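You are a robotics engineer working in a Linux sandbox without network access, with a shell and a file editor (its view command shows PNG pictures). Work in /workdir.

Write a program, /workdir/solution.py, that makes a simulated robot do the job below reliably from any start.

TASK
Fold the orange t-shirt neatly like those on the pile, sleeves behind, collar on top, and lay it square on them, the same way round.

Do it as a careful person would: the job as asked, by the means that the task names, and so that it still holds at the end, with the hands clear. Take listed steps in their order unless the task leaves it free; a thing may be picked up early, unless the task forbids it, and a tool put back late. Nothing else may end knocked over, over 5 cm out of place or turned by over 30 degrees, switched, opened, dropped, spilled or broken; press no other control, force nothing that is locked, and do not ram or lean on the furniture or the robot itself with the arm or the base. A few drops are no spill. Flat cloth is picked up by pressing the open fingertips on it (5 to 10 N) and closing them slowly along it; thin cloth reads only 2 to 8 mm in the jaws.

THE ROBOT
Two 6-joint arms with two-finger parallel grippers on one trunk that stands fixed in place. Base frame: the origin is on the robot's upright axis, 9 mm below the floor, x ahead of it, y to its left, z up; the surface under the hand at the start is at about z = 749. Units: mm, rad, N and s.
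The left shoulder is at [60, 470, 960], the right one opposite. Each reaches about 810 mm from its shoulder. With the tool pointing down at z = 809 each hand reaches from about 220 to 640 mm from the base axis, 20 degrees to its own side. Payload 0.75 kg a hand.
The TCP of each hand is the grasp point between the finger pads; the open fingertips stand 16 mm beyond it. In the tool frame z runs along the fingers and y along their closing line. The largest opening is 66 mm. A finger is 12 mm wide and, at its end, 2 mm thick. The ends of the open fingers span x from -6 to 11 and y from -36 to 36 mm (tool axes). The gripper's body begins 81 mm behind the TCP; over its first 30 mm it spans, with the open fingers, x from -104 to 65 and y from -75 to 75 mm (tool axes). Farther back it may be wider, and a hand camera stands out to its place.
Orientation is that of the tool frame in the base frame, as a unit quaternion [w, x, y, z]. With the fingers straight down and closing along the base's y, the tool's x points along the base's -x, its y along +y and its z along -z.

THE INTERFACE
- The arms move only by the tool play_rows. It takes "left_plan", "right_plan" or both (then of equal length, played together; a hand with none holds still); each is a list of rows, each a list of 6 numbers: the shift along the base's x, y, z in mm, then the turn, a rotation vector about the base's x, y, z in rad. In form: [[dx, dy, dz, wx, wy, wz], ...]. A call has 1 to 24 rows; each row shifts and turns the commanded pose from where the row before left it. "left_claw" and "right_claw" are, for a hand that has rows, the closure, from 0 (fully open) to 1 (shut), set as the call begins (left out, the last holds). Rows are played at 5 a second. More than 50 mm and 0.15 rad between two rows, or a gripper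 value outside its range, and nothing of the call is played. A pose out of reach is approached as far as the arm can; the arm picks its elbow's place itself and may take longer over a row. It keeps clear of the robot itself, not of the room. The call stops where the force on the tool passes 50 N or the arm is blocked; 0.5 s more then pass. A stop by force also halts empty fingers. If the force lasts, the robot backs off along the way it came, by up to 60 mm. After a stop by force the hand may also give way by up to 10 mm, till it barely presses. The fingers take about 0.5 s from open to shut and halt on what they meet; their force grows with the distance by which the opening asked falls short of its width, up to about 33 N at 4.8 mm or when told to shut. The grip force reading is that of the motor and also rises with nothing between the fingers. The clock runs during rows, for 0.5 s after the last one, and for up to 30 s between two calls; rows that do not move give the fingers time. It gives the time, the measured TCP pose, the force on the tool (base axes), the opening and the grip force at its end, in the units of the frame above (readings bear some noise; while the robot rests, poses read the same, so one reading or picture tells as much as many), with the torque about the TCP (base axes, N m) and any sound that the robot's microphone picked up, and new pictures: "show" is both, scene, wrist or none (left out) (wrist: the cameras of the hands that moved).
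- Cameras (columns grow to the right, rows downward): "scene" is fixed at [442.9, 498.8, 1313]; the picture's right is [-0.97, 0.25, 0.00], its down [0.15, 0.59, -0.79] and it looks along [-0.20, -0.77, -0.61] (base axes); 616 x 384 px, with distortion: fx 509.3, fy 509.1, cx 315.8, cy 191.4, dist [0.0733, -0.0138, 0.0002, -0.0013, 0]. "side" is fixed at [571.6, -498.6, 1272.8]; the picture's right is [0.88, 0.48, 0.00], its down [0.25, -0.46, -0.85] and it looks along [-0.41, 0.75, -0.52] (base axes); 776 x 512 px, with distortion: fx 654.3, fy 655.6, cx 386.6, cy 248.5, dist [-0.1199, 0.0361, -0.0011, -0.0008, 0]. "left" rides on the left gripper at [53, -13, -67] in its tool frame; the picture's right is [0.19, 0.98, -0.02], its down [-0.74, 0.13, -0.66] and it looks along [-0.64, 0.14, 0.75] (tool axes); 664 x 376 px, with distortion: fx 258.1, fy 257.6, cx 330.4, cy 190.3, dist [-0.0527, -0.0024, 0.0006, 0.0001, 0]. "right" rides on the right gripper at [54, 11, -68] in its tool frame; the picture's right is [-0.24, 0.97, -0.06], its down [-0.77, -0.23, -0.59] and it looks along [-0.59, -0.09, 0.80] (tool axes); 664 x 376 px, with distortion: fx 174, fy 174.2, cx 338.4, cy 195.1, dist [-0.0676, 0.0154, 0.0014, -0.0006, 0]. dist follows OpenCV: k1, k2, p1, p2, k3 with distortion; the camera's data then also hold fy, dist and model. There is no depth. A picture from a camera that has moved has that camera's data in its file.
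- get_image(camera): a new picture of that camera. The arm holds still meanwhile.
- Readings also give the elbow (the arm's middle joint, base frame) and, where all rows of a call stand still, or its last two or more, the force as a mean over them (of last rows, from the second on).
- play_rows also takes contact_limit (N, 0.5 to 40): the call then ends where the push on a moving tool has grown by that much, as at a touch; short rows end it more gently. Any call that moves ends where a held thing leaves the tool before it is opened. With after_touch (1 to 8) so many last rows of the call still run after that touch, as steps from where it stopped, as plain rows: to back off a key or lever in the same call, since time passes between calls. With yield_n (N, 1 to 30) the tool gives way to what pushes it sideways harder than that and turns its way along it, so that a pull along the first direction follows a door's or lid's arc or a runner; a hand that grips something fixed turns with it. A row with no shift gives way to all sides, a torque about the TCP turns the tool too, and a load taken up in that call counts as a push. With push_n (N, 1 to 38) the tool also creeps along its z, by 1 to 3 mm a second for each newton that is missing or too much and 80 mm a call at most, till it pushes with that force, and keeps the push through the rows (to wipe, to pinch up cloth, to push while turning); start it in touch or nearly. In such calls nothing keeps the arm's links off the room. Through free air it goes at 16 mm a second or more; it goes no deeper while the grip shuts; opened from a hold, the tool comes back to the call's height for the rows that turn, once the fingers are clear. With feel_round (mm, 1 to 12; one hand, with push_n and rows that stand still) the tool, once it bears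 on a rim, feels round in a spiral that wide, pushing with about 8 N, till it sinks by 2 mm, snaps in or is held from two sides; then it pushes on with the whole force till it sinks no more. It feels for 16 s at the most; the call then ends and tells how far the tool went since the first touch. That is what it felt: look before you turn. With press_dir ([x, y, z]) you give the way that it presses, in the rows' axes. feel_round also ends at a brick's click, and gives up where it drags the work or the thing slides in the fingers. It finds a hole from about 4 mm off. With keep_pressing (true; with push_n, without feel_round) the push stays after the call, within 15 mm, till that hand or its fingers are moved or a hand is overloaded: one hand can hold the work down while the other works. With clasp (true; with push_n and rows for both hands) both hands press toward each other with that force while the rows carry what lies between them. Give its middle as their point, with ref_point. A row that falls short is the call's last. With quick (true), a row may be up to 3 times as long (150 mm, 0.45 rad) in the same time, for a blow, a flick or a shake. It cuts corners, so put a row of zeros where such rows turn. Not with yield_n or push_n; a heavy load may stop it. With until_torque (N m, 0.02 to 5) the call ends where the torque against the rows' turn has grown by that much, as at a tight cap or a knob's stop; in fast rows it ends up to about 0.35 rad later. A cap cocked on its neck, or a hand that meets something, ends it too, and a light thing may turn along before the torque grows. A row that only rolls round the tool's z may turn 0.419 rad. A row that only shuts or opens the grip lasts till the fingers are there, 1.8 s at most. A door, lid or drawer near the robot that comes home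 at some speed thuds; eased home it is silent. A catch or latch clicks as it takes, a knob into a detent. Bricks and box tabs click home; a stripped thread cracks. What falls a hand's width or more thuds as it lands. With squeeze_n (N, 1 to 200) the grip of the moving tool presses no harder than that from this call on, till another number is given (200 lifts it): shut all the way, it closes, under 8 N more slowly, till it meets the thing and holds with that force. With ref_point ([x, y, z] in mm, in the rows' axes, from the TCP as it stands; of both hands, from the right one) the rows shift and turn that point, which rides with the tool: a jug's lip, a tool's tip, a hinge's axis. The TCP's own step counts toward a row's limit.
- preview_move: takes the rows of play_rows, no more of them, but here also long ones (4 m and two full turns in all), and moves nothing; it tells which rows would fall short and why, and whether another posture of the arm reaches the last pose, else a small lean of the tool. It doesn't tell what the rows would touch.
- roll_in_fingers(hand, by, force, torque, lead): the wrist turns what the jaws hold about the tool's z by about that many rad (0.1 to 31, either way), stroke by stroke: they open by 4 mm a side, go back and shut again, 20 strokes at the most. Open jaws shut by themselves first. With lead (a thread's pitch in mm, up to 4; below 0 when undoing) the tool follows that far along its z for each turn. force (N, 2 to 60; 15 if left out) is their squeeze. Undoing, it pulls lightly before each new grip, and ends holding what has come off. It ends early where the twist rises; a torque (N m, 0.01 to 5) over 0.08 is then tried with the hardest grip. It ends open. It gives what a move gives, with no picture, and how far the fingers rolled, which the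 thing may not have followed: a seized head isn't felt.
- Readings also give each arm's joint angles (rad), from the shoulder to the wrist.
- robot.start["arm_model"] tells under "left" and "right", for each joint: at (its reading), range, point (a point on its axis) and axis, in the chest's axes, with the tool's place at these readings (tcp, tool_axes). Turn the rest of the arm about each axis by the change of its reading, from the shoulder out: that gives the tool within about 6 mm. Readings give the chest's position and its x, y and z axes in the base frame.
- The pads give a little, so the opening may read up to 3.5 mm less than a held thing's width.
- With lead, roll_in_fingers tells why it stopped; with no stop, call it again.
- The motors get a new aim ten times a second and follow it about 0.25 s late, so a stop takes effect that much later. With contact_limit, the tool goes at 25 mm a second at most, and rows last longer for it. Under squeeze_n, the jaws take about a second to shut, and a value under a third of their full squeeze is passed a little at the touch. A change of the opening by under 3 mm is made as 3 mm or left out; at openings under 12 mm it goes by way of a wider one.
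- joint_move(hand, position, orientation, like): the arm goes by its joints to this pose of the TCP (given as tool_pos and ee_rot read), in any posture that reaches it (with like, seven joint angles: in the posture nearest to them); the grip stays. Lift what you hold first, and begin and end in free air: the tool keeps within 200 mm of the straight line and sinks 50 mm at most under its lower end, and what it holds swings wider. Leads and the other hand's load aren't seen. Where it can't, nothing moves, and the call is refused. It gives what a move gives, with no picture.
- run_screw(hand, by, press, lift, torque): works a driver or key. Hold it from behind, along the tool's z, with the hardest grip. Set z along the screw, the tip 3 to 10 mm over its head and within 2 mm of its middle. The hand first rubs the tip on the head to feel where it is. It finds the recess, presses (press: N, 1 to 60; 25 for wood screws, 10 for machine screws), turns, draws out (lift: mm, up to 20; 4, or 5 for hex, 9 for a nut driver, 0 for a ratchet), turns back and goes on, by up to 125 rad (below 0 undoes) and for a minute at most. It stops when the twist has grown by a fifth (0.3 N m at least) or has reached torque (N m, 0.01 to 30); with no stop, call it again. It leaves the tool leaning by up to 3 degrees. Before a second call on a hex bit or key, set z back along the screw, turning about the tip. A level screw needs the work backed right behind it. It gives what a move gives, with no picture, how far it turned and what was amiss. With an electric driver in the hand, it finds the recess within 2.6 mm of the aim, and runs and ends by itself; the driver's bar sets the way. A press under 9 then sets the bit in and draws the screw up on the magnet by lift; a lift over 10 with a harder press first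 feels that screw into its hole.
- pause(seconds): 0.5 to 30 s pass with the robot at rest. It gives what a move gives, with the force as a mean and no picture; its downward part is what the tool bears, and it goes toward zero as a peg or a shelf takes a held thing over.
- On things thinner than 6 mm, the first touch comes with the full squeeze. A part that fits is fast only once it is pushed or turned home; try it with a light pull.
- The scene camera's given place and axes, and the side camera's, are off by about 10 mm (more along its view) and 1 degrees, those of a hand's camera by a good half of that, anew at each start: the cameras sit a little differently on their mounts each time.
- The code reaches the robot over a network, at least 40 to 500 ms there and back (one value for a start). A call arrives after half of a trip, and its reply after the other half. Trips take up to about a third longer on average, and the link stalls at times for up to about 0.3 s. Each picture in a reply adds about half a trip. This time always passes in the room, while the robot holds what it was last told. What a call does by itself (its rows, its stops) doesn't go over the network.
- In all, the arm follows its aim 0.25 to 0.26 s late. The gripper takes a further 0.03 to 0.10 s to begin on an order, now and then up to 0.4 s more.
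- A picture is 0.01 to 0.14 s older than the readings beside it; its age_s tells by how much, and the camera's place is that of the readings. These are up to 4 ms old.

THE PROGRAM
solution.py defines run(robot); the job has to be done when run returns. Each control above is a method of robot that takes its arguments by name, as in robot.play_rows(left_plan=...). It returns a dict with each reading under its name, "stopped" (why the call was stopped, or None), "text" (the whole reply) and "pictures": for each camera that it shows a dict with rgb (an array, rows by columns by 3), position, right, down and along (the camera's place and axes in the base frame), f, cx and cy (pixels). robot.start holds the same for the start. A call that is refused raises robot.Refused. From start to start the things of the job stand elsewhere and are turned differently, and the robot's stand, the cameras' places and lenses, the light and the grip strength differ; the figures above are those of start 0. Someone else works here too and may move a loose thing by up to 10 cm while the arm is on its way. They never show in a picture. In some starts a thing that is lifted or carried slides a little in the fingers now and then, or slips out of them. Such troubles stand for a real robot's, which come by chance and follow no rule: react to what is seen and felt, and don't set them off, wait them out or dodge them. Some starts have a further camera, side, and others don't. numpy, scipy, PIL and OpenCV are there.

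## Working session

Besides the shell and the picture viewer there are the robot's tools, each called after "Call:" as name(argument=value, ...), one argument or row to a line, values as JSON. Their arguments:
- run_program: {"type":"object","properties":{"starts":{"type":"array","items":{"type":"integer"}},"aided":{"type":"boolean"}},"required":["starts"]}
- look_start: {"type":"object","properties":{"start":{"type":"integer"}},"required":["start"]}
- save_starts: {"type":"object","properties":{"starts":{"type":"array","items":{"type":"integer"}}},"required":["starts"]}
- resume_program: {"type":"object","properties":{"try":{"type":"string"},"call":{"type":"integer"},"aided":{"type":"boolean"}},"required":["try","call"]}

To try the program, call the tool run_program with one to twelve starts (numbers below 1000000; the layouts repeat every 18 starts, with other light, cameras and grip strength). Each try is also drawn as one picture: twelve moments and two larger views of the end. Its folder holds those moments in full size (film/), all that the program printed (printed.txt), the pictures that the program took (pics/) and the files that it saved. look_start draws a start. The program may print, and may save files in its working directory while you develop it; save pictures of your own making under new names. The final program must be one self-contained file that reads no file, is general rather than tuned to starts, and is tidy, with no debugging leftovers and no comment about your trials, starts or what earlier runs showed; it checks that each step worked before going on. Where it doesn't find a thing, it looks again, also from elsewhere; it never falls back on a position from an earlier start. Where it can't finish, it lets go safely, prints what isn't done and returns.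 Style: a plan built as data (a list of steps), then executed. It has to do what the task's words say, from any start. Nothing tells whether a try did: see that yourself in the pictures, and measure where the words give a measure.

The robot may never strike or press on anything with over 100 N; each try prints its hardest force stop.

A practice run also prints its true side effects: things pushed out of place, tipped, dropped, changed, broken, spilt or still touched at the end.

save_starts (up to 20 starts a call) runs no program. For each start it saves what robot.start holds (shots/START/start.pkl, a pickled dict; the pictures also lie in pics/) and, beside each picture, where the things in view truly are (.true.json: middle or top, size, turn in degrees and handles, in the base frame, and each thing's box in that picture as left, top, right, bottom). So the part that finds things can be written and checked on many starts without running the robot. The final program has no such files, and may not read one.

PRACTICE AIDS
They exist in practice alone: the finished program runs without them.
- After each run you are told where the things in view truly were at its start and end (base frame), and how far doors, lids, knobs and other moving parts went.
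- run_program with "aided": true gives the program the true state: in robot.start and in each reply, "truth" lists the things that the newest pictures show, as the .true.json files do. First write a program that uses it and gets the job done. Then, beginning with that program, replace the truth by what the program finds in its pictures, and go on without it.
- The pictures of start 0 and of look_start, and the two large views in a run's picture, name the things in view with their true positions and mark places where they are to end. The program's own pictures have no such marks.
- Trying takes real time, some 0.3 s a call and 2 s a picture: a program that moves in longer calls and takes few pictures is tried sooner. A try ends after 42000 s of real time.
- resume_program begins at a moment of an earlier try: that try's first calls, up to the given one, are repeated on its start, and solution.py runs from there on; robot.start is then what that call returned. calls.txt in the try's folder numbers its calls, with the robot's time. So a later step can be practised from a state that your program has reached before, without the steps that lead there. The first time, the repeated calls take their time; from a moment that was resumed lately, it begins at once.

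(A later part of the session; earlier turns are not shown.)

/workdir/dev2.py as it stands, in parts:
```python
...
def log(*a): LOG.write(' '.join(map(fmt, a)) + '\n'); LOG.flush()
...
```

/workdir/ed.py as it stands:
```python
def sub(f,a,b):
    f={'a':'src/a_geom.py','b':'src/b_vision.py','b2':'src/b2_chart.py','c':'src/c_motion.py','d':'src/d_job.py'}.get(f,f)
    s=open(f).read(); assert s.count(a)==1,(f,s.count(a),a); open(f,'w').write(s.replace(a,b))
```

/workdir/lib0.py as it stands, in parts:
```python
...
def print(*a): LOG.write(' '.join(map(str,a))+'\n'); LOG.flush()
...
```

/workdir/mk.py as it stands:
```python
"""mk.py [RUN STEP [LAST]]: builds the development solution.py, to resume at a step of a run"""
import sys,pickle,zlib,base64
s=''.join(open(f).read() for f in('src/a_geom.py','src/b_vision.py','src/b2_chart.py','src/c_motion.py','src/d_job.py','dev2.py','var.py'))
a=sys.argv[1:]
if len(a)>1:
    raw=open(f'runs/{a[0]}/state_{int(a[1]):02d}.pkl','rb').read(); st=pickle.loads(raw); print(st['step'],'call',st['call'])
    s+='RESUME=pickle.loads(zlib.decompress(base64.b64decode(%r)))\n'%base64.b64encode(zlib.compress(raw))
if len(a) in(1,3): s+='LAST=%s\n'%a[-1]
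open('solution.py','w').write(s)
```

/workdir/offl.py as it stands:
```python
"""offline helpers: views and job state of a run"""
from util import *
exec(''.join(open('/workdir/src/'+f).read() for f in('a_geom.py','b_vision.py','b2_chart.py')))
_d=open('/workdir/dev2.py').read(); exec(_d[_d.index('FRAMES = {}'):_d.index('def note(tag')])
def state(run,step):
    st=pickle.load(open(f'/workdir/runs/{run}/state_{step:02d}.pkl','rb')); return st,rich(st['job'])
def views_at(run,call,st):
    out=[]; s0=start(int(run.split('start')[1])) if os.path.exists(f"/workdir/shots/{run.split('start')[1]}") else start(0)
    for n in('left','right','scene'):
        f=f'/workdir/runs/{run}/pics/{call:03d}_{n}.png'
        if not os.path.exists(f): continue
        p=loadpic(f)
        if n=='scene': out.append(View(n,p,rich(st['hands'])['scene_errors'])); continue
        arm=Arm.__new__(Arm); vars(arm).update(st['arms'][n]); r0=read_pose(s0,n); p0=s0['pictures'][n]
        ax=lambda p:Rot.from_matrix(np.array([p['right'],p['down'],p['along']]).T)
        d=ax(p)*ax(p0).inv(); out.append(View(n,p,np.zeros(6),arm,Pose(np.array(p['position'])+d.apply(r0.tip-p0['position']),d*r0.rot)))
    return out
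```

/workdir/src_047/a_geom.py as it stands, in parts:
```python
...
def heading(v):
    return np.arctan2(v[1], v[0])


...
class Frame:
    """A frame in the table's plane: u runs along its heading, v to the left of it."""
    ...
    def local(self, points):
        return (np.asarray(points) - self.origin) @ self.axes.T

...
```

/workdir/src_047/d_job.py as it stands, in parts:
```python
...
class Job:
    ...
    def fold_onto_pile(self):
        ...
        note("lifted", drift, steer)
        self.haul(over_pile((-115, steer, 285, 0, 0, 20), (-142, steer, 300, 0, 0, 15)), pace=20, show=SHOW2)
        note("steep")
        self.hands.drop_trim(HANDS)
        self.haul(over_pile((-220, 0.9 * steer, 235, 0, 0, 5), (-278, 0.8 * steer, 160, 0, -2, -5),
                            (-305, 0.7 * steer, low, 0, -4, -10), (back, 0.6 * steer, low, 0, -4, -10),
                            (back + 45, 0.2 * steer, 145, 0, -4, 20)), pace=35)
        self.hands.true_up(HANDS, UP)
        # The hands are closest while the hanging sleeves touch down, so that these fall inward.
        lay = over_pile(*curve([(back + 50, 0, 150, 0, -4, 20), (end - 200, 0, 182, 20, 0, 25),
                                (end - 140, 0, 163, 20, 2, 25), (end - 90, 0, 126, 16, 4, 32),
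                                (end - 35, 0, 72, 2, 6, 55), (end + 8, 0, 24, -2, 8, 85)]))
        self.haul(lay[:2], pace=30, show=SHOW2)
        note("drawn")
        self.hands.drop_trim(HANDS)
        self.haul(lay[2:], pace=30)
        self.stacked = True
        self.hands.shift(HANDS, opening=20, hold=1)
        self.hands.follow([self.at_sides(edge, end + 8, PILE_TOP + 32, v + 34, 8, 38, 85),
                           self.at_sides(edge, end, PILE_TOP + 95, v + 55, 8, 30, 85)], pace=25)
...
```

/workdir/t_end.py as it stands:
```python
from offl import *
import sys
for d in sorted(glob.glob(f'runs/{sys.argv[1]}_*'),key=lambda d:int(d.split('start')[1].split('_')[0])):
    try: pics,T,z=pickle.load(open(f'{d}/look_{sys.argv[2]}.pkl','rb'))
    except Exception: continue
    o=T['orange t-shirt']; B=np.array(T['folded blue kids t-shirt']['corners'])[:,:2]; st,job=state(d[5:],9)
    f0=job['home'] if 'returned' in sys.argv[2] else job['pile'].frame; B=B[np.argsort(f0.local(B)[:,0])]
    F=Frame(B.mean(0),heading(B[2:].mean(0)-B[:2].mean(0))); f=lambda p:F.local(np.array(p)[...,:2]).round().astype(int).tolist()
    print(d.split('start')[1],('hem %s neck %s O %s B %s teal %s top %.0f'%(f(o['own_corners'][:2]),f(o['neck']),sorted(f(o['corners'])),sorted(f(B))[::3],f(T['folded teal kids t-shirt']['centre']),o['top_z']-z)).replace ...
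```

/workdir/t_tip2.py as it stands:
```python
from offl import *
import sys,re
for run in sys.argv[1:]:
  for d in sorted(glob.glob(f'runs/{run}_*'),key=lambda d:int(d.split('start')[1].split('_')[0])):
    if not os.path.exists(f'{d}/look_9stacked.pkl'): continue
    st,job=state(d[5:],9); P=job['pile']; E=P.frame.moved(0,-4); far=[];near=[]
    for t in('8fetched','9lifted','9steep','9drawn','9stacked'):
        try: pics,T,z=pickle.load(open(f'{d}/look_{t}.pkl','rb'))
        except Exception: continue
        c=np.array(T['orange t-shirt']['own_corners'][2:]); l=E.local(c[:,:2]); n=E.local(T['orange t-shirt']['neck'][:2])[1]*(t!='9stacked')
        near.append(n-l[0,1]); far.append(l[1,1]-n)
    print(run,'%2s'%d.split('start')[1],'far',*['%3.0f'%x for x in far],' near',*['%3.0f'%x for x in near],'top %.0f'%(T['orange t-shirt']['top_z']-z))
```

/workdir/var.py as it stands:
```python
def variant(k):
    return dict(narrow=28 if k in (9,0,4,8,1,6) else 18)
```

View /workdir/v/m.png

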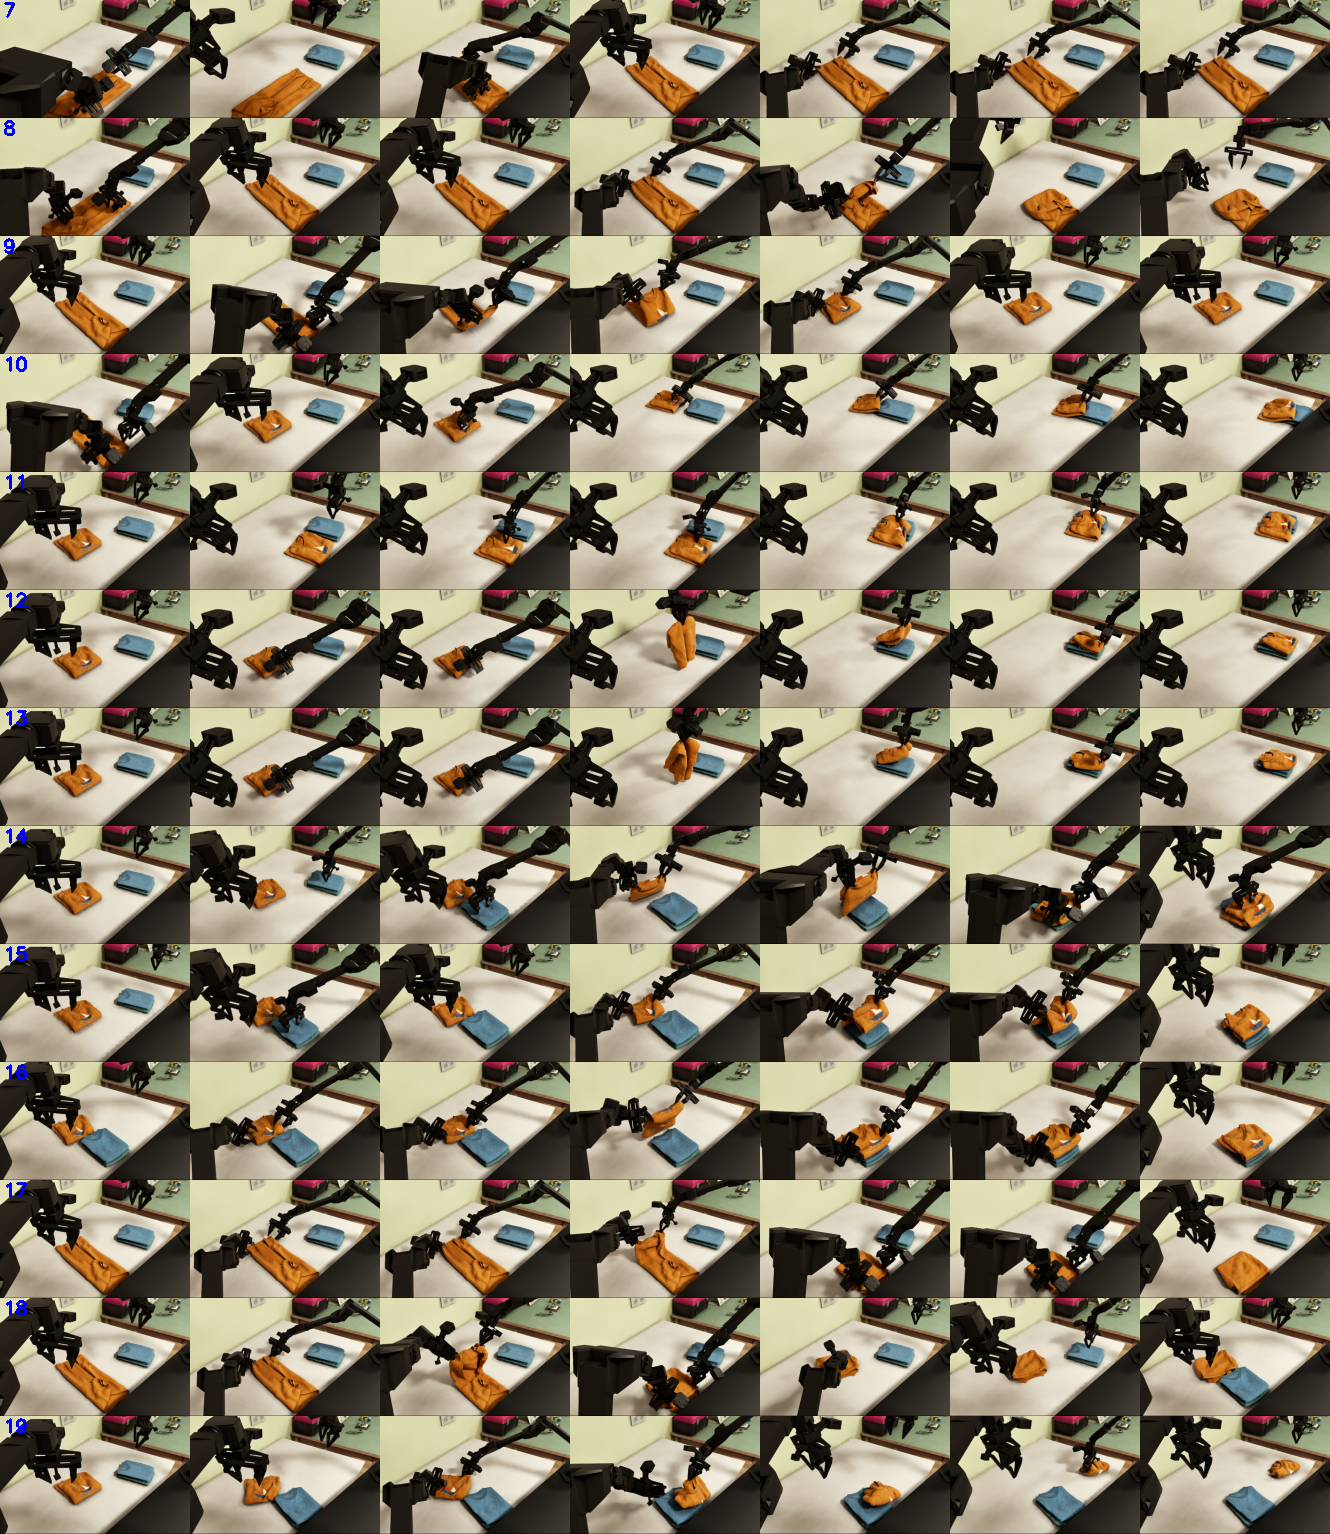

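```bash
cd /workdir && python - <<'EOF'
from ed import sub
sub('d','''(end - 200, 0, 182, 20, 0, 25),
                                (end - 140, 0, 163, 20, 2, 25), (end - 90, 0, 126, 16, 4, 32),
                                (end - 35, 0, 72, 2, 6, 55),''','''(end - 200, 0, 182, n, 0, 25),
                                (end - 140, 0, 163, n, 2, 25), (end - 90, 0, 126, 0.8 * n, 4, 32),
                                (end - 35, 0, 72, 0.1 * n, 6, 55),''')
sub('d','''        # The hands are closest''','''        n = VAR["narrow"]
        # The hands are closest''')
open('var.py','w').write('def variant(k):\n    return dict(narrow=36 if k in (5,7,9,12,13,10) else 28)\n')
EOF
python mk.py && python mock2.py 5 | tail -8
```

```text
# STEP make room for the pile @47 t80
# STEP slide the pile within reach of both hands @54 t94
# STEP fold the shirt in half on the pile @61 t108
   RISK right [548. -59. 738.] [  11.   52. -166.] True 18.1
   RISK right [548. -59. 775.] [  13.   57. -154.] True 17.1
# STEP pat the shirt flat @75 t140
# STEP slide the pile back to its place @80 t159
The orange shirt lies folded on the pile.
```

Call:
run_program(
  starts=[38,51,45,37,48,41,43,67,64,57,62,65],
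  aided=true,
)

```text
start 38: the program ran to its end; ended at 214 s after 80 calls; force stops 0; side effects: none; picture: runs/048_start38/film.png
truly, at the start (base frame, mm): orange t-shirt middle [434.0, 70.0, 735.0], its own corners (two of the hem, then the upper outer ends) [[217.0, -114.0, 735.0], [190.0, 218.0, 735.0], [528.0, 331.0, 736.0], [569.0, -172.0, 736.0]], the middle of its top edge [636.0, 87.0, 734.0], 100% lying open; folded blue kids t-shirt middle [395.0, -358.0, 763.0]; folded teal kids t-shirt middle [387.0, -355.0, 743.0]
truly, at the end (base frame, mm): orange t-shirt middle [388.0, -361.0, 784.0], its own corners (two of the hem, then the upper outer ends) [[461.0, -311.0, 789.0], [473.0, -321.0, 786.0], [413.0, -418.0, 783.0], [360.0, -339.0, 784.0]], the middle of its top edge [492.0, -322.0, 784.0], 27% lying open; folded blue kids t-shirt middle [411.0, -351.0, 761.0]; folded teal kids t-shirt middle [404.0, -350.0, 742.0]
truly, parts that move: socket switch turns from -7 (shut) to 7 (open) degrees: -7 at the start, -7 to -7 on the way, -7 at the end
The orange shirt lies folded on the pile.

start 51: the program ran to its end; ended at 195 s after 86 calls; force stops 0; side effects: none; picture: runs/048_start51/film.png
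truly, at the start (base frame, mm): orange t-shirt middle [513.0, 162.0, 743.0], its own corners (two of the hem, then the upper outer ends) [[299.0, -28.0, 742.0], [265.0, 303.0, 743.0], [600.0, 425.0, 743.0], [653.0, -77.0, 743.0]], the middle of its top edge [714.0, 183.0, 742.0], 100% lying open; folded blue kids t-shirt middle [615.0, -296.0, 771.0]; folded teal kids t-shirt middle [606.0, -295.0, 750.0]
truly, at the end (base frame, mm): orange t-shirt middle [600.0, -299.0, 794.0], its own corners (two of the hem, then the upper outer ends) [[669.0, -231.0, 796.0], [677.0, -250.0, 797.0], [621.0, -333.0, 783.0], [545.0, -255.0, 786.0]], the middle of its top edge [681.0, -222.0, 796.0], 26% lying open; folded blue kids t-shirt middle [615.0, -288.0, 769.0]; folded teal kids t-shirt middle [609.0, -288.0, 750.0]
The orange shirt lies folded on the pile.

start 45: the program ran to its end; ended at 245 s after 83 calls; force stops 0; side effects: none; picture: runs/048_start45/film.png
truly, at the start (base frame, mm): orange t-shirt middle [458.0, 109.0, 745.0], its own corners (two of the hem, then the upper outer ends) [[212.0, -35.0, 745.0], [243.0, 297.0, 745.0], [596.0, 349.0, 746.0], [548.0, -153.0, 746.0]], the middle of its top edge [660.0, 90.0, 745.0], 100% lying open
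truly, at the end (base frame, mm): orange t-shirt middle [523.0, -313.0, 792.0], its own corners (two of the hem, then the upper outer ends) [[617.0, -328.0, 793.0], [612.0, -355.0, 793.0], [531.0, -354.0, 784.0], [524.0, -272.0, 782.0]], the middle of its top edge [628.0, -341.0, 794.0], 27% lying open; folded blue kids t-shirt middle [540.0, -315.0, 771.0]; folded teal kids t-shirt middle [539.0, -310.0, 752.0]
The orange shirt lies folded on the pile.

start 37: the program ran to its end; ended at 214 s after 81 calls; force stops 0; side effects: none; picture: runs/048_start37/film.png
truly, at the start (base frame, mm): orange t-shirt middle [454.0, 50.0, 741.0], its own corners (two of the hem, then the upper outer ends) [[183.0, -40.0, 740.0], [282.0, 278.0, 741.0], [639.0, 256.0, 741.0], [488.0, -225.0, 741.0]], the middle of its top edge [647.0, -11.0, 740.0], 100% lying open; folded blue kids t-shirt middle [322.0, -393.0, 769.0]; folded teal kids t-shirt middle [314.0, -390.0, 748.0]
truly, at the end (base frame, mm): orange t-shirt middle [317.0, -393.0, 789.0], its own corners (two of the hem, then the upper outer ends) [[400.0, -347.0, 790.0], [413.0, -366.0, 793.0], [363.0, -416.0, 781.0], [272.0, -363.0, 787.0]], the middle of its top edge [416.0, -349.0, 792.0], 27% lying open; folded blue kids t-shirt middle [334.0, -385.0, 767.0]; folded teal kids t-shirt middle [326.0, -384.0, 748.0]
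The orange shirt lies folded on the pile.

start 48: the program ran to its end; ended at 203 s after 84 calls; force stops 0; side effects: none; picture: runs/048_start48/film.png
truly, at the start (base frame, mm): orange t-shirt middle [491.0, -32.0, 738.0], its own corners (two of the hem, then the upper outer ends) [[326.0, -266.0, 737.0], [217.0, 49.0, 738.0], [517.0, 244.0, 739.0], [681.0, -233.0, 739.0]], the middle of its top edge [682.0, 34.0, 737.0], 100% lying open; folded blue kids t-shirt middle [355.0, -532.0, 766.0]; folded teal kids t-shirt middle [352.0, -524.0, 745.0]
truly, at the end (base frame, mm): orange t-shirt middle [348.0, -530.0, 785.0], its own corners (two of the hem, then the upper outer ends) [[432.0, -558.0, 786.0], [429.0, -576.0, 787.0], [359.0, -500.0, 794.0], [360.0, -496.0, 776.0]], the middle of its top edge [446.0, -588.0, 778.0], 26% lying open; folded blue kids t-shirt middle [368.0, -537.0, 764.0]; folded teal kids t-shirt middle [364.0, -532.0, 745.0]
The orange shirt lies folded on the pile.

start 41: the program ran to its end; ended at 203 s after 84 calls; force stops 0; side effects: none; picture: runs/048_start41/film.png
truly, at the start (base frame, mm): orange t-shirt middle [462.0, 50.0, 746.0], its own corners (two of the hem, then the upper outer ends) [[243.0, -133.0, 745.0], [219.0, 199.0, 746.0], [558.0, 310.0, 746.0], [595.0, -193.0, 746.0]], the middle of its top edge [664.0, 65.0, 745.0], 100% lying open; folded blue kids t-shirt middle [351.0, -357.0, 774.0]; folded teal kids t-shirt middle [344.0, -352.0, 753.0]
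truly, at the end (base frame, mm): orange t-shirt middle [336.0, -358.0, 794.0], its own corners (two of the hem, then the upper outer ends) [[430.0, -337.0, 794.0], [436.0, -359.0, 798.0], [363.0, -343.0, 785.0], [305.0, -306.0, 792.0]], the middle of its top edge [450.0, -351.0, 795.0], 27% lying open; folded blue kids t-shirt middle [355.0, -356.0, 772.0]; folded teal kids t-shirt middle [350.0, -352.0, 753.0]
The orange shirt lies folded on the pile.

start 43: the program ran to its end; ended at 189 s after 76 calls; force stops 0; side effects: none; picture: runs/048_start43/film.png
truly, at the start (base frame, mm): orange t-shirt middle [428.0, 58.0, 741.0], its own corners (two of the hem, then the upper outer ends) [[202.0, -117.0, 741.0], [190.0, 216.0, 741.0], [533.0, 314.0, 742.0], [551.0, -190.0, 742.0]], the middle of its top edge [630.0, 65.0, 741.0], 100% lying open; folded blue kids t-shirt middle [352.0, -408.0, 769.0]; folded teal kids t-shirt middle [345.0, -404.0, 749.0]
truly, at the end (base frame, mm): orange t-shirt middle [351.0, -400.0, 788.0], its own corners (two of the hem, then the upper outer ends) [[432.0, -361.0, 788.0], [446.0, -391.0, 789.0], [364.0, -358.0, 792.0], [301.0, -351.0, 788.0]], the middle of its top edge [463.0, -373.0, 782.0], 28% lying open; folded blue kids t-shirt middle [370.0, -395.0, 767.0]; folded teal kids t-shirt middle [363.0, -394.0, 748.0]
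truly, parts that move: socket switch turns from -7 (shut) to 7 (open) degrees: -7 at the start, -7 to -7 on the way, -7 at the end; second socket switch turns from -7 (shut) to 7 (open) degrees: 7 at the start, 7 to 7 on the way, 7 at the end
The orange shirt lies folded on the pile.

start 67: the program ran to its end; ended at 236 s after 85 calls; force stops 0; side effects: none; picture: runs/048_start67/film.png
truly, at the start (base frame, mm): orange t-shirt middle [496.0, 137.0, 746.0], its own corners (two of the hem, then the upper outer ends) [[262.0, -26.0, 745.0], [267.0, 307.0, 746.0], [615.0, 388.0, 746.0], [606.0, -117.0, 746.0]], the middle of its top edge [699.0, 134.0, 745.0], 100% lying open; folded blue kids t-shirt middle [407.0, -284.0, 774.0]; folded teal kids t-shirt middle [400.0, -278.0, 753.0]
truly, at the end (base frame, mm): orange t-shirt middle [386.0, -278.0, 796.0], its own corners (two of the hem, then the upper outer ends) [[480.0, -267.0, 797.0], [478.0, -292.0, 797.0], [426.0, -236.0, 798.0], [373.0, -243.0, 789.0]], the middle of its top edge [496.0, -281.0, 795.0], 27% lying open; folded blue kids t-shirt middle [402.0, -280.0, 772.0]; folded teal kids t-shirt middle [398.0, -275.0, 753.0]
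The orange shirt lies folded on the pile.

start 64: the program ran to its end; ended at 197 s after 80 calls; force stops 0; side effects: none; picture: runs/048_start64/film.png
truly, at the start (base frame, mm): orange t-shirt middle [453.0, 52.0, 739.0], its own corners (two of the hem, then the upper outer ends) [[218.0, -110.0, 738.0], [224.0, 223.0, 739.0], [571.0, 302.0, 740.0], [563.0, -202.0, 739.0]], the middle of its top edge [655.0, 49.0, 738.0], 100% lying open; folded blue kids t-shirt middle [492.0, -397.0, 767.0]; folded teal kids t-shirt middle [485.0, -393.0, 746.0]
truly, at the end (base frame, mm): orange t-shirt middle [484.0, -384.0, 787.0], its own corners (two of the hem, then the upper outer ends) [[568.0, -339.0, 788.0], [576.0, -371.0, 791.0], [499.0, -325.0, 792.0], [450.0, -330.0, 788.0]], the middle of its top edge [588.0, -342.0, 783.0], 27% lying open; folded blue kids t-shirt middle [500.0, -380.0, 765.0]; folded teal kids t-shirt middle [494.0, -378.0, 746.0]; socket switch middle [882.0, -430.0, 1024.0], turned to -7.0 degrees (shut -7.0, open 7.0); second socket switch middle [880.0, -460.0, 1023.0], turned to 7.0 degrees (shut -7.0, open 7.0)
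truly, parts that move: socket switch turns from -7 (shut) to 7 (open) degrees: -7 at the start, -7 to -7 on the way, -7 at the end; second socket switch turns from -7 (shut) to 7 (open) degrees: 7 at the start, 7 to 7 on the way, 7 at the end
The orange shirt lies folded on the pile.

start 57: the program ran to its end; ended at 210 s after 82 calls; force stops 0; side effects: none; picture: runs/048_start57/film.png
truly, at the start (base frame, mm): orange t-shirt middle [443.0, 148.0, 750.0], its own corners (two of the hem, then the upper outer ends) [[209.0, -16.0, 749.0], [213.0, 317.0, 750.0], [560.0, 399.0, 750.0], [555.0, -106.0, 750.0]], the middle of its top edge [645.0, 146.0, 749.0], 100% lying open; folded blue kids t-shirt middle [487.0, -297.0, 778.0]; folded teal kids t-shirt middle [479.0, -294.0, 757.0]
truly, at the end (base frame, mm): orange t-shirt middle [477.0, -294.0, 798.0], its own corners (two of the hem, then the upper outer ends) [[557.0, -241.0, 798.0], [564.0, -272.0, 797.0], [525.0, -338.0, 795.0], [414.0, -272.0, 799.0]], the middle of its top edge [570.0, -228.0, 798.0], 27% lying open; folded blue kids t-shirt middle [495.0, -282.0, 776.0]; folded teal kids t-shirt middle [489.0, -280.0, 757.0]
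truly, parts that move: socket switch turns from -7 (shut) to 7 (open) degrees: -7 at the start, -7 to -7 on the way, -7 at the end; second socket switch turns from -7 (shut) to 7 (open) degrees: 7 at the start, 7 to 7 on the way, 7 at the end
The orange shirt lies folded on the pile.

start 62: the program ran to its end; ended at 204 s after 89 calls; force stops 0; side effects: none; picture: runs/048_start62/film.png
truly, at the start (base frame, mm): orange t-shirt middle [502.0, 137.0, 736.0], its own corners (two of the hem, then the upper outer ends) [[286.0, -49.0, 736.0], [256.0, 282.0, 736.0], [594.0, 398.0, 737.0], [638.0, -104.0, 737.0]], the middle of its top edge [704.0, 155.0, 736.0], 100% lying open
truly, at the end (base frame, mm): orange t-shirt middle [497.0, -344.0, 786.0], its own corners (two of the hem, then the upper outer ends) [[595.0, -329.0, 784.0], [594.0, -362.0, 784.0], [501.0, -397.0, 779.0], [481.0, -317.0, 789.0]], the middle of its top edge [609.0, -362.0, 783.0], 27% lying open; folded blue kids t-shirt middle [514.0, -342.0, 762.0]; folded teal kids t-shirt middle [510.0, -338.0, 743.0]
Could not fold the shirt in half on the pile: its size or edges are 26 mm off the pile's.
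Not done: fold the shirt in half on the pile; pat the shirt flat.

start 65: the program ran to its end; ended at 200 s after 80 calls; force stops 0; side effects: none; picture: runs/048_start65/film.png
truly, at the start (base frame, mm): orange t-shirt middle [486.0, 125.0, 735.0], its own corners (two of the hem, then the upper outer ends) [[279.0, -72.0, 734.0], [234.0, 258.0, 734.0], [565.0, 391.0, 735.0], [634.0, -109.0, 735.0]], the middle of its top edge [687.0, 153.0, 734.0], 100% lying open; folded blue kids t-shirt middle [461.0, -283.0, 762.0]; folded teal kids t-shirt middle [454.0, -278.0, 742.0]
truly, at the end (base frame, mm): orange t-shirt middle [449.0, -276.0, 784.0], its own corners (two of the hem, then the upper outer ends) [[545.0, -245.0, 783.0], [538.0, -281.0, 781.0], [482.0, -256.0, 778.0], [417.0, -231.0, 778.0]], the middle of its top edge [557.0, -251.0, 786.0], 27% lying open; folded blue kids t-shirt middle [462.0, -272.0, 761.0]; folded teal kids t-shirt middle [457.0, -268.0, 741.0]
The orange shirt lies folded on the pile.
```

```bash
cd /workdir && ./rs 048 'fetched|lifted|stacked|TROUBLE' 200; python t_end.py 048 9stacked; python t_tip2.py 048; python fin.py 048
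```

```text
37 fetched (347,-97 35° 211x172) [-3.6 -1.5] -1.6 @58|lifted 14 -22 @64|stacked (349,-95 34° 207x187) [2.4 0.6] -1.2 15 @71
38 fetched (355,-84 36° 203x164) [1.1 -0.7] -0.7 @57|lifted -13 9.8 @63|stacked (352,-88 35° 209x187) [-5.5 -1.6] -1.0 23 @70
41 fetched (347,-86 32° 211x171) [-2.2 -4.8] -2.5 @60|lifted 1.0 -7.2 @67|stacked (348,-85 31° 202x185) [1. -0.6] -1.3 14 @74
43 fetched (347,-98 34° 210x170) [-0.9 -5.8] -1.5 @54|lifted -8.0 3.6 @59|stacked (348,-100 34° 207x190) [-0.9 -2.8] -0.9 19 @66
45 fetched (349,-98 37° 205x172) [-6.3 0.4] 0.7 @55|lifted -5.0 0.0 @61|stacked (350,-101 37° 209x186) [-0.5 -2.9] -0.3 14 @68|T check @78
48 fetched (340,-93 35° 210x171) [-0.1 -4.5] -0.1 @59|lifted 14 -22 @66|stacked (339,-93 32° 206x179) [-1.8 0.6] -3.3 8.6 @73
51 fetched (359,-95 39° 210x172) [-5. -5.7] 1.9 @62|lifted 3.0 -9.6 @69|stacked (360,-94 39° 213x176) [1.7 -0.1] 0.7 4.1 @76
57 fetched (356,-96 37° 212x171) [-1.3 -1.7] -0.2 @58|lifted -2.0 -3.6 @65|stacked (355,-100 38° 210x183) [-3.8 -2.8] 1.3 12 @72
62 fetched (345,-86 36° 208x171) [-3.6 1.4] 0.1 @61|lifted -7.0 2.4 @68|stacked (345,-87 36° 209x197) [-0.1 -1.3] 0.8 26 @75|T check @84
64 fetched (355,-90 38° 203x165) [0.1 -1.3] 0.7 @57|lifted 0.0 -6.0 @63|stacked (353,-89 38° 211x184) [-0.4 1.9] 0.2 19 @70
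65 fetched (350,-88 35° 212x172) [-0.8 1.7] -1.2 @57|lifted -0.2 -5.8 @63|stacked (354,-88 35° 210x189) [3.5 -2. ] 0.4 17 @70
67 fetched (364,-95 38° 206x171) [0.5 -0.6] -0.1 @61|lifted -4.2 -1.0 @68|stacked (371,-91 36° 205x193) [7.6 -1.3] -2.1 21 @75
37 hem [[89,6 92,-18]] neck [107,-2] O [[-97,-83 -91,98 97,90 99,-87]] B [[-101,69 99,-93]] teal [5,7] top 77
38 hem [[79,17 82,2]] neck [101,-8] O [[-103,91 -98,-89 94,-91 95,85]] B [[-100,69 100,92]] teal [6,4] top 74
41 hem [[90,14 93,-9]] neck [108,-3] O [[-99,-87 -97,96 97,89 102,-86]] B [[-100,69 99,93]] teal [8,6] top 78
43 hem [[83,18 88,-16]] neck [109,-4] O [[-102,-89 -97,94 97,87 100,-91]] B [[-100,70 100,-92]] teal [5,4] top 75
45 hem [[91,10 93,-19]] neck [108,0] O [[-93,94 -91,-89 99,86 101,-87]] B [[-99,-69 100,93]] teal [10,7] top 76
48 hem [[81,5 82,-15]] neck [100,-24] O [[-100,-84 -93,94 89,83 99,-90]] B [[-100,69 100,93]] teal [7,5] top 75
51 hem [[90,14 85,-10]] neck [110,12] O [[-98,-81 -98,84 100,89 105,-79]] B [[-100,-69 102,93]] teal [8,6] top 79
57 hem [[86,11 78,-21]] neck [105,18] O [[-103,92 -99,-95 98,91 102,-87]] B [[-100,69 101,93]] teal [7,6] top 73
62 hem [[93,22 94,-14]] neck [108,-11] O [[-98,-96 -95,90 97,-94 103,90]] B [[-100,-70 101,92]] teal [8,5] top 74
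64 hem [[90,18 89,-15]] neck [111,10] O [[-101,89 -93,-88 97,93 106,-80]] B [[-99,69 101,93]] teal [8,5] top 73
65 hem [[99,18 84,-21]] neck [113,10] O [[-96,92 -94,-91 105,-87 108,85]] B [[-100,69 101,93]] teal [8,7] top 79
67 hem [[91,16 88,-11]] neck [110,2] O [[-97,-82 -92,92 101,86 106,-86]] B [[-100,69 99,93]] teal [8,6] top 79
048 37 far -47  37  39  57  49  near -63 -58 -59 -51  37 top 77
048 38 far -56  45  43  56  36  near -45 -50 -51 -46  58 top 74
048 41 far -49  54  58  67  56  near -66 -61 -64 -40 -14 top 78
048 43 far -63  56  65  71  61  near -67 -58 -57 -45 -38 top 75
048 45 far -70  67  64  37  49  near -59 -45  48  67  30 top 76
048 48 far -54  74  76  62  38  near -54 -74 -79 -62 -33 top 75
048 51 far -76 120 122 109  76  near -51  49  45  27  34 top 79
048 57 far -83  46  45  46  48  near -41  79  75  60  63 top 73
048 62 far -37  53  56  51  24  near -70 -50 -49 -35  57 top 74
048 64 far -57  61  65  62  67  near -62 -60 -65 -44 -54 top 73
048 65 far -81  42  54  54  54  near -48 -35 -41 -35 -18 top 79
048 67 far -57  34  35  48  36  near -57 -57 -59 -40 -44 top 79
37 201 x 183 out 11
38 200 x 180 out 7
41 206 x 188 out 13
43 195 x 176 out 5
45 206 x 183 out 3
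48 216 x 177 out 3
51 212 x 176 out 2
57 207 x 180 out 2
62 212 x 194 out 3
64 208 x 178 out 3
65 209 x 186 out 2
67 212 x 200 out 6
```

View /workdir/v/m.png

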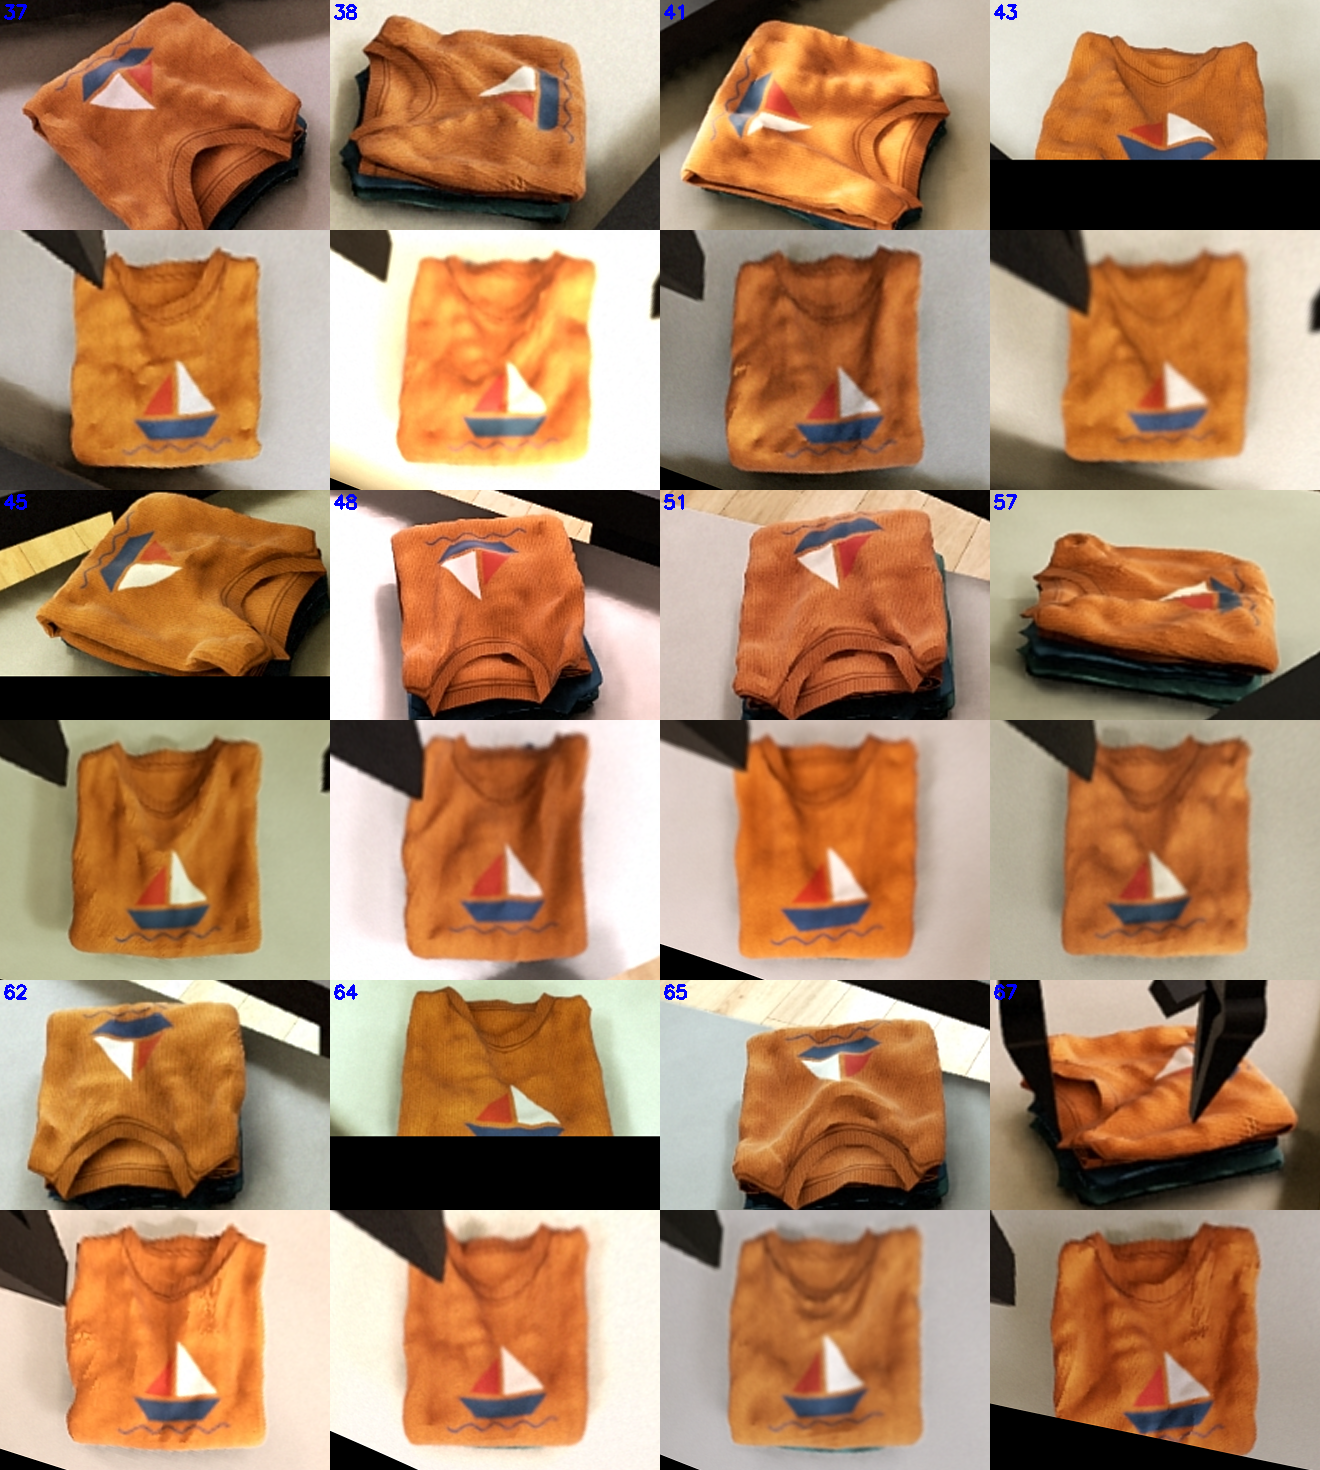

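```bash
cd /workdir && python t_sh.py 048 | head -12; for n in 48 57; do grep -E "^# (shirt|strip|cal)" runs/048_start$n/log.txt | cut -c1-150; done; python steps.py 048 2shirt,3shirt,4shirt,5strip,7strip 48,57 && python -c "
import cv2,numpy as np
im=cv2.imread('v/m.png'); w=im.shape[1]//2; cv2.imwrite('v/m.png',cv2.resize(np.vstack([im[:,:w],im[:,w:]]),None,fx=1.35,fy=1.35,interpolation=cv2.INTER_CUBIC))"
```

```text
048 37 W 177 seen 163 156 159 158 152 hem 165 rear 181 front 176 | drift  28 top  10 neck  -1 hemskew   7 bend   1 ang -2
048 38 W 172 seen 154 149 148 150 148 hem 159 rear 180 front 176 | drift   4 top   2 neck   1 hemskew  11 bend  -4 ang -1
048 41 W 178 seen 157 148 148 149 145 hem 158 rear 182 front 175 | drift  18 top   4 neck  -2 hemskew  12 bend  -4 ang -2
048 43 W 175 seen 154 143 141 147 147 hem 160 rear 183 front 178 | drift   5 top   3 neck  -4 hemskew  28 bend  -2 ang -2
048 45 W 176 seen 157 155 150 158 153 hem 164 rear 182 front 172 | drift  14 top   4 neck   9 hemskew  16 bend   0 ang 1
048 48 W 174 seen 129 134 136 138 139 hem 156 rear 177 front 173 | drift  33 top  -7 neck  -0 hemskew  22 bend   3 ang -0
048 51 W 178 seen 145 142 141 144 142 hem 162 rear 164 front 168 | drift  13 top   5 neck   7 hemskew  10 bend  -4 ang 2
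048 57 W 177 seen 148 147 150 160 158 hem 165 rear 187 front 178 | drift  10 top   3 neck  14 hemskew  26 bend  -0 ang -0
048 62 W 172 seen 159 155 154 154 151 hem 166 rear 186 front 185 | drift   3 top   4 neck  -6 hemskew   8 bend  -1 ang 0
048 64 W 173 seen 155 148 150 156 150 hem 163 rear 177 front 174 | drift  16 top   2 neck  -3 hemskew  11 bend  -1 ang 1
048 65 W 177 seen 152 152 151 152 151 hem 165 rear 183 front 171 | drift  17 top   4 neck  15 hemskew  22 bend   1 ang -1
048 67 W 177 seen 167 155 152 153 147 hem 161 rear 175 front 172 | drift   8 top   3 neck  -2 hemskew  15 bend  -3 ang -0
# cal [ 271.1 -107.8] 18.9 740.0 [99.8 99.5] [0.6 0.4 0.6 0.3 0.7 0.7 0.6 0.6 0.8 0.7 1.3 0.8 0.9 0.3 0.3] @7 t18
# shirt [ 503.1 -121.6] 87.0 [1000. 1000.] 5.8 @14 t40
# shirt [ 477.8 -119.6] 87.1 [67.8 58.9] 3.9 @24 t61
# shirt [ 354.9 -125.5] 92.1 [74.2 62.4] 2.7 @31 t72
# strip Box(367,85 91.6° 415x144) [np.float64(148.0), np.float64(143.0), np.float64(143.0), np.float64(138.0), np.float64(144.0)] @40 t88
# strip Box(470,46 159.3° 413x140) [np.float64(136.0), np.float64(138.0), np.float64(139.0), np.float64(145.0), np.float64(137.0)] @47 t103
# strip Box(631,121 -144.3° 397x136) [np.float64(140.0), np.float64(138.0), np.float64(134.0), np.float64(133.0), np.float64(129.0)] @52 t115
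# cal [206.  149.7] -0.1 749.7 [101.1 100.4] [0.3 0.4 0.3 0.5 0.5 0.4 0.5 0.4 0.8 0.5 0.9 0.9 0.4 0.7 0.4] @7 t20
# shirt [ 494.8 -113.8] 87.4 [1000. 1000.] 6.6 @15 t45
# shirt [ 470.8 -114.2] 86.3 [69.9 86.2] 4.4 @24 t62
# shirt [ 347.4 -133.2] 90.5 [75.6 87.9] 3.6 @31 t76
# strip Box(363,85 90.5° 420x163) [np.float64(158.0), np.float64(161.0), np.float64(164.0), np.float64(160.0), np.float64(162.0)] @39 t92
# strip Box(472,48 160.8° 419x158) [np.float64(153.0), np.float64(157.0), np.float64(158.0), np.float64(167.0), np.float64(155.0)] @45 t107
# strip Box(635,120 -142.5° 418x153) [np.float64(157.0), np.float64(160.0), np.float64(148.0), np.float64(146.0), np.float64(148.0)] @51 t121
```

View /workdir/v/m.png

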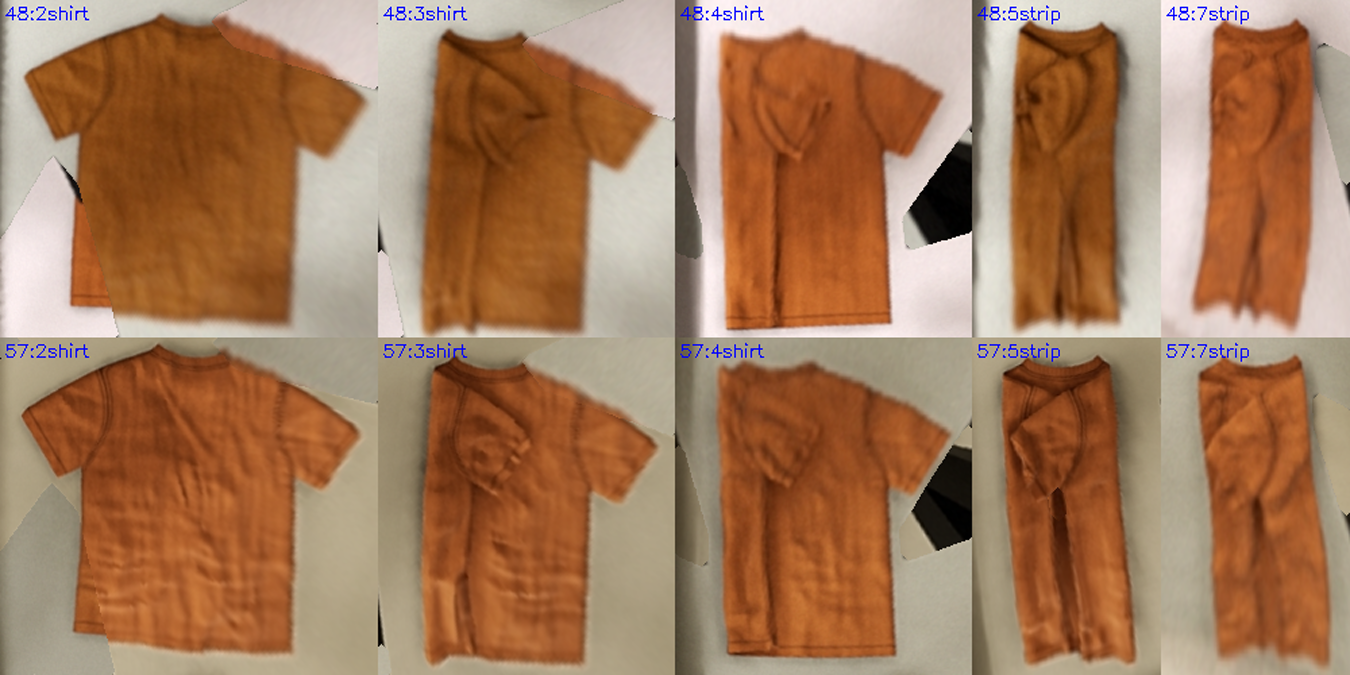

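```bash
cd /workdir && cat > t_neck.py <<'EOF'
from offl import *
import sys,re
R=[]
for run in sys.argv[1:]:
  for d in sorted(glob.glob(f'runs/{run}_*')):
    if not os.path.exists(f'{d}/look_9stacked.pkl'): continue
    L=open(d+'/log.txt').read()
    f=[[float(x) for x in m.split()] for m in re.findall(r'# shirt \[.*?\] \S+ \[(.*?)\]',L)]; f=[x for x in f if x[0]<500]
    def neck(tag):
        pics,T,z=pickle.load(open(f'{d}/look_{tag}.pkl','rb')); o=T['orange t-shirt']; c=np.array(o['corners'])[:,:2]; n=np.array(o['neck'][:2])
        c=c[np.argsort(np.linalg.norm(c-n,axis=1))]; F=Frame(c[:2].mean(0),heading(c[:2].mean(0)-c[2:].mean(0)))
        return F.local(n)[1],np.linalg.norm(c[0]-c[1]),np.linalg.norm(c[2]-c[3])
    R.append([int(run),int(d.split('start')[1].split('_')[0]),*f[0],*f[-1],*neck('5strip'),*neck('7strip'),*neck('9stacked')])
R=np.array(R); np.set_printoptions(suppress=True,precision=2,linewidth=200)
print('f3hem f3nape f4hem f4nape | n5 w5 h5 | n7 w7 h7 | n9 w9 r9')
print(R[:,2:].mean(0).round(1)); print(R[:,2:].std(0).round(1)); print(np.corrcoef(R[:,2:].T)[[1,3,4,5,7,8,10,11]])
for r in R[np.abs(R[:,12])>9]: print(r.round().astype(int))
EOF
python t_neck.py 042 043 044 045 046 048
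```

```text
f3hem f3nape f4hem f4nape | n5 w5 h5 | n7 w7 h7 | n9 w9 r9
[ 66.3  76.9  71.7  79.3   0.3 159.2 156.8  -1.6 153.9 160.2  -1.2 174.  179.2]
[ 5.   6.2  6.5  8.4  5.2  8.9  5.8  6.8 11.3  5.6  8.7  8.5  9. ]
[[ 0.    1.    0.1   0.64 -0.45  0.47  0.13 -0.49  0.37  0.08  0.4   0.14  0.14]
 [-0.14  0.64 -0.04  1.   -0.29  0.52 -0.18 -0.42  0.35 -0.18  0.15  0.29 -0.03]
 [ 0.19 -0.45  0.25 -0.29  1.    0.35  0.01  0.8   0.41  0.04 -0.57  0.09  0.32]
 [ 0.04  0.47  0.16  0.52  0.35  1.    0.01  0.23  0.79  0.1  -0.23  0.27  0.44]
 [ 0.03 -0.49  0.13 -0.42  0.8   0.23 -0.07  1.    0.35  0.03 -0.58 -0.01  0.42]
 [ 0.08  0.37  0.2   0.35  0.41  0.79  0.01  0.35  1.   -0.02 -0.21  0.12  0.42]
 [ 0.1   0.4   0.11  0.15 -0.57 -0.23  0.32 -0.58 -0.21  0.07  1.   -0.18 -0.34]
 [ 0.09  0.14  0.19  0.29  0.09  0.27  0.14 -0.01  0.12  0.1  -0.18  1.    0.16]]
[ 42  35  65  76  68  87  -1 159 153 -11 134 165 -12 193 168]
[ 43  30  72  65  79  67   5 154 161   3 150 165 -10 183 183]
[ 43  34  72  84  85  78   8 176 158   9 178 164 -11 174 201]
[ 44  19  64  76  73  76  -3 151 155  -4 150 156  15 179 165]
[ 44  26  54  72  56  82   1 161 138   4 167 140 -39 180 187]
[ 44  27  61  79  67  84  -4 152 148  -6 152 148  15 178 176]
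[ 44  28  68  78  76  81   9 178 163   9 178 167 -13 185 204]
[ 44  29  62  76  63  81   0 161 142  -1 160 163 -18 140 187]
[ 45  22  61  81  60  74 -13 137 162 -13 138 163  11 165 172]
[ 45  26  57  73  61  73   0 161 151  17 137 171 -11 175 206]
[ 45  29  62  70  66  60 -11 131 161  -9 124 165  10 169 171]
[ 45  30  71  63  72  59   4 150 157   5 149 167 -18 176 180]
[ 45  31  68  80  67  74  -4 151 160 -13 138 161  11 166 191]
[ 48  48  68  59  74  62   1 142 157   8 127 157 -20 174 178]
[ 48  57  70  86  76  88 -18 145 161 -18 146 164  16 178 187]
[ 48  62  65  74  70  79   9 163 161   8 162 163  -9 185 186]
[ 48  65  66  83  70  90  -8 161 159 -16 146 166  11 171 183]
```

```bash
cd /workdir && grep -H "^# TROUBLE" runs/0{36,42,43,44,45,46,48}_*/log.txt | grep -v "TROUBLE check" | sed 's/runs\///; s/\/log.txt:# TROUBLE//' | cut -c1-120; for n in 37 45 51 41; do echo "== $n: $(ls runs/047_start$n/pics | grep scene.png | cut -c1-3 | tr '\n' ' ')"; done; ls runs/047_start43/pics | grep scene.png | cut -c1-3 | tr '\n' ' '
```

```text
036_start18 the cloth was moved @74 t159
036_start19 the cloth was moved @80 t174
036_start19 the cloth was moved @86 t186
036_start19 the cloth was moved @92 t198
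036_start19 the cloth was moved @98 t210
036_start19 the cloth was moved @104 t222
036_start19 the cloth was moved @110 t234
036_start19 the cloth was moved @116 t247
036_start22 the fingers closed on nothing @19 t50
036_start27 the cloth was moved @73 t204
036_start27 the cloth was moved @79 t218
036_start34 short row 15: the arm is stretched; short by 22.0 mm and 0.07 rad @87 t221
036_start34 short row 5: the arm is stretched; short by 15.0 mm and 0.07 rad @89 t227
042_start26 the fingers closed on nothing @40 t77
042_start27 the cloth was moved @70 t207
042_start6 the cloth was moved @68 t175
044_start16 the cloth was moved @72 t175
044_start19 the cloth was moved @74 t174
044_start22 short row 17: the arm would meet the robot's body; short by 14.0 mm and 0.0 rad @75 t184
044_start22 short row 1: the arm would meet the robot's body; short by 13.0 mm and 0.0 rad @76 t185
044_start26 short row 18: the arm would meet the robot's body; short by 10.0 mm and 0.0 rad @81 t172
044_start26 short row 1: the arm would meet the robot's body; short by 14.0 mm and 0.017 rad @82 t173
044_start26 the cloth was moved @85 t180
044_start26 the cloth was moved @96 t203
044_start26 the cloth was moved @107 t226
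044_start29 the fingers closed on nothing @35 t90
044_start29 the fingers closed on nothing @52 t122
044_start29 short row 17: the arm would meet the robot's body; short by 10.0 mm and 0.0 rad @112 t265
044_start29 short row 1: the arm would meet the robot's body; short by 12.0 mm and 0.017 rad @113 t266
044_start30 the cloth was moved @79 t180
044_start34 the fingers closed on nothing @19 t56
044_start34 the fingers closed on nothing @35 t89
044_start34 the fingers closed on nothing @52 t123
044_start34 the fingers closed on nothing @69 t157
045_start29 short row 2: the arm would meet the robot's body; short by 9.0 mm and 0.035 rad @42 t101
045_start34 short row 1: the arm would meet the robot's body; short by 8.0 mm and 0.035 rad @41 t98
046_start34 the fingers closed on nothing @33 t87
== 37: 000 009 010 011 012 017 018 028 029 035 036 046 047 053 054 062 063 070 071 075 076 077 078 082 083 089 097 103 104 108 
== 45: 000 009 010 011 012 017 018 028 029 036 037 047 048 054 055 063 064 070 071 078 079 080 081 085 086 091 099 105 106 110 111 115 
== 51: 000 009 010 011 012 018 019 029 030 037 038 048 049 057 058 070 071 079 080 089 090 091 092 096 097 104 112 118 119 123 
== 41: 000 009 010 011 012 018 019 029 030 037 038 047 048 055 056 061 062 066 067 068 069 074 075 081 089 095 096 100 
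000 009 010 011 012 017 018 026 027 031 032 041 042 048 049 054 055 056 057 062 063 068 076 082 083 087 
```

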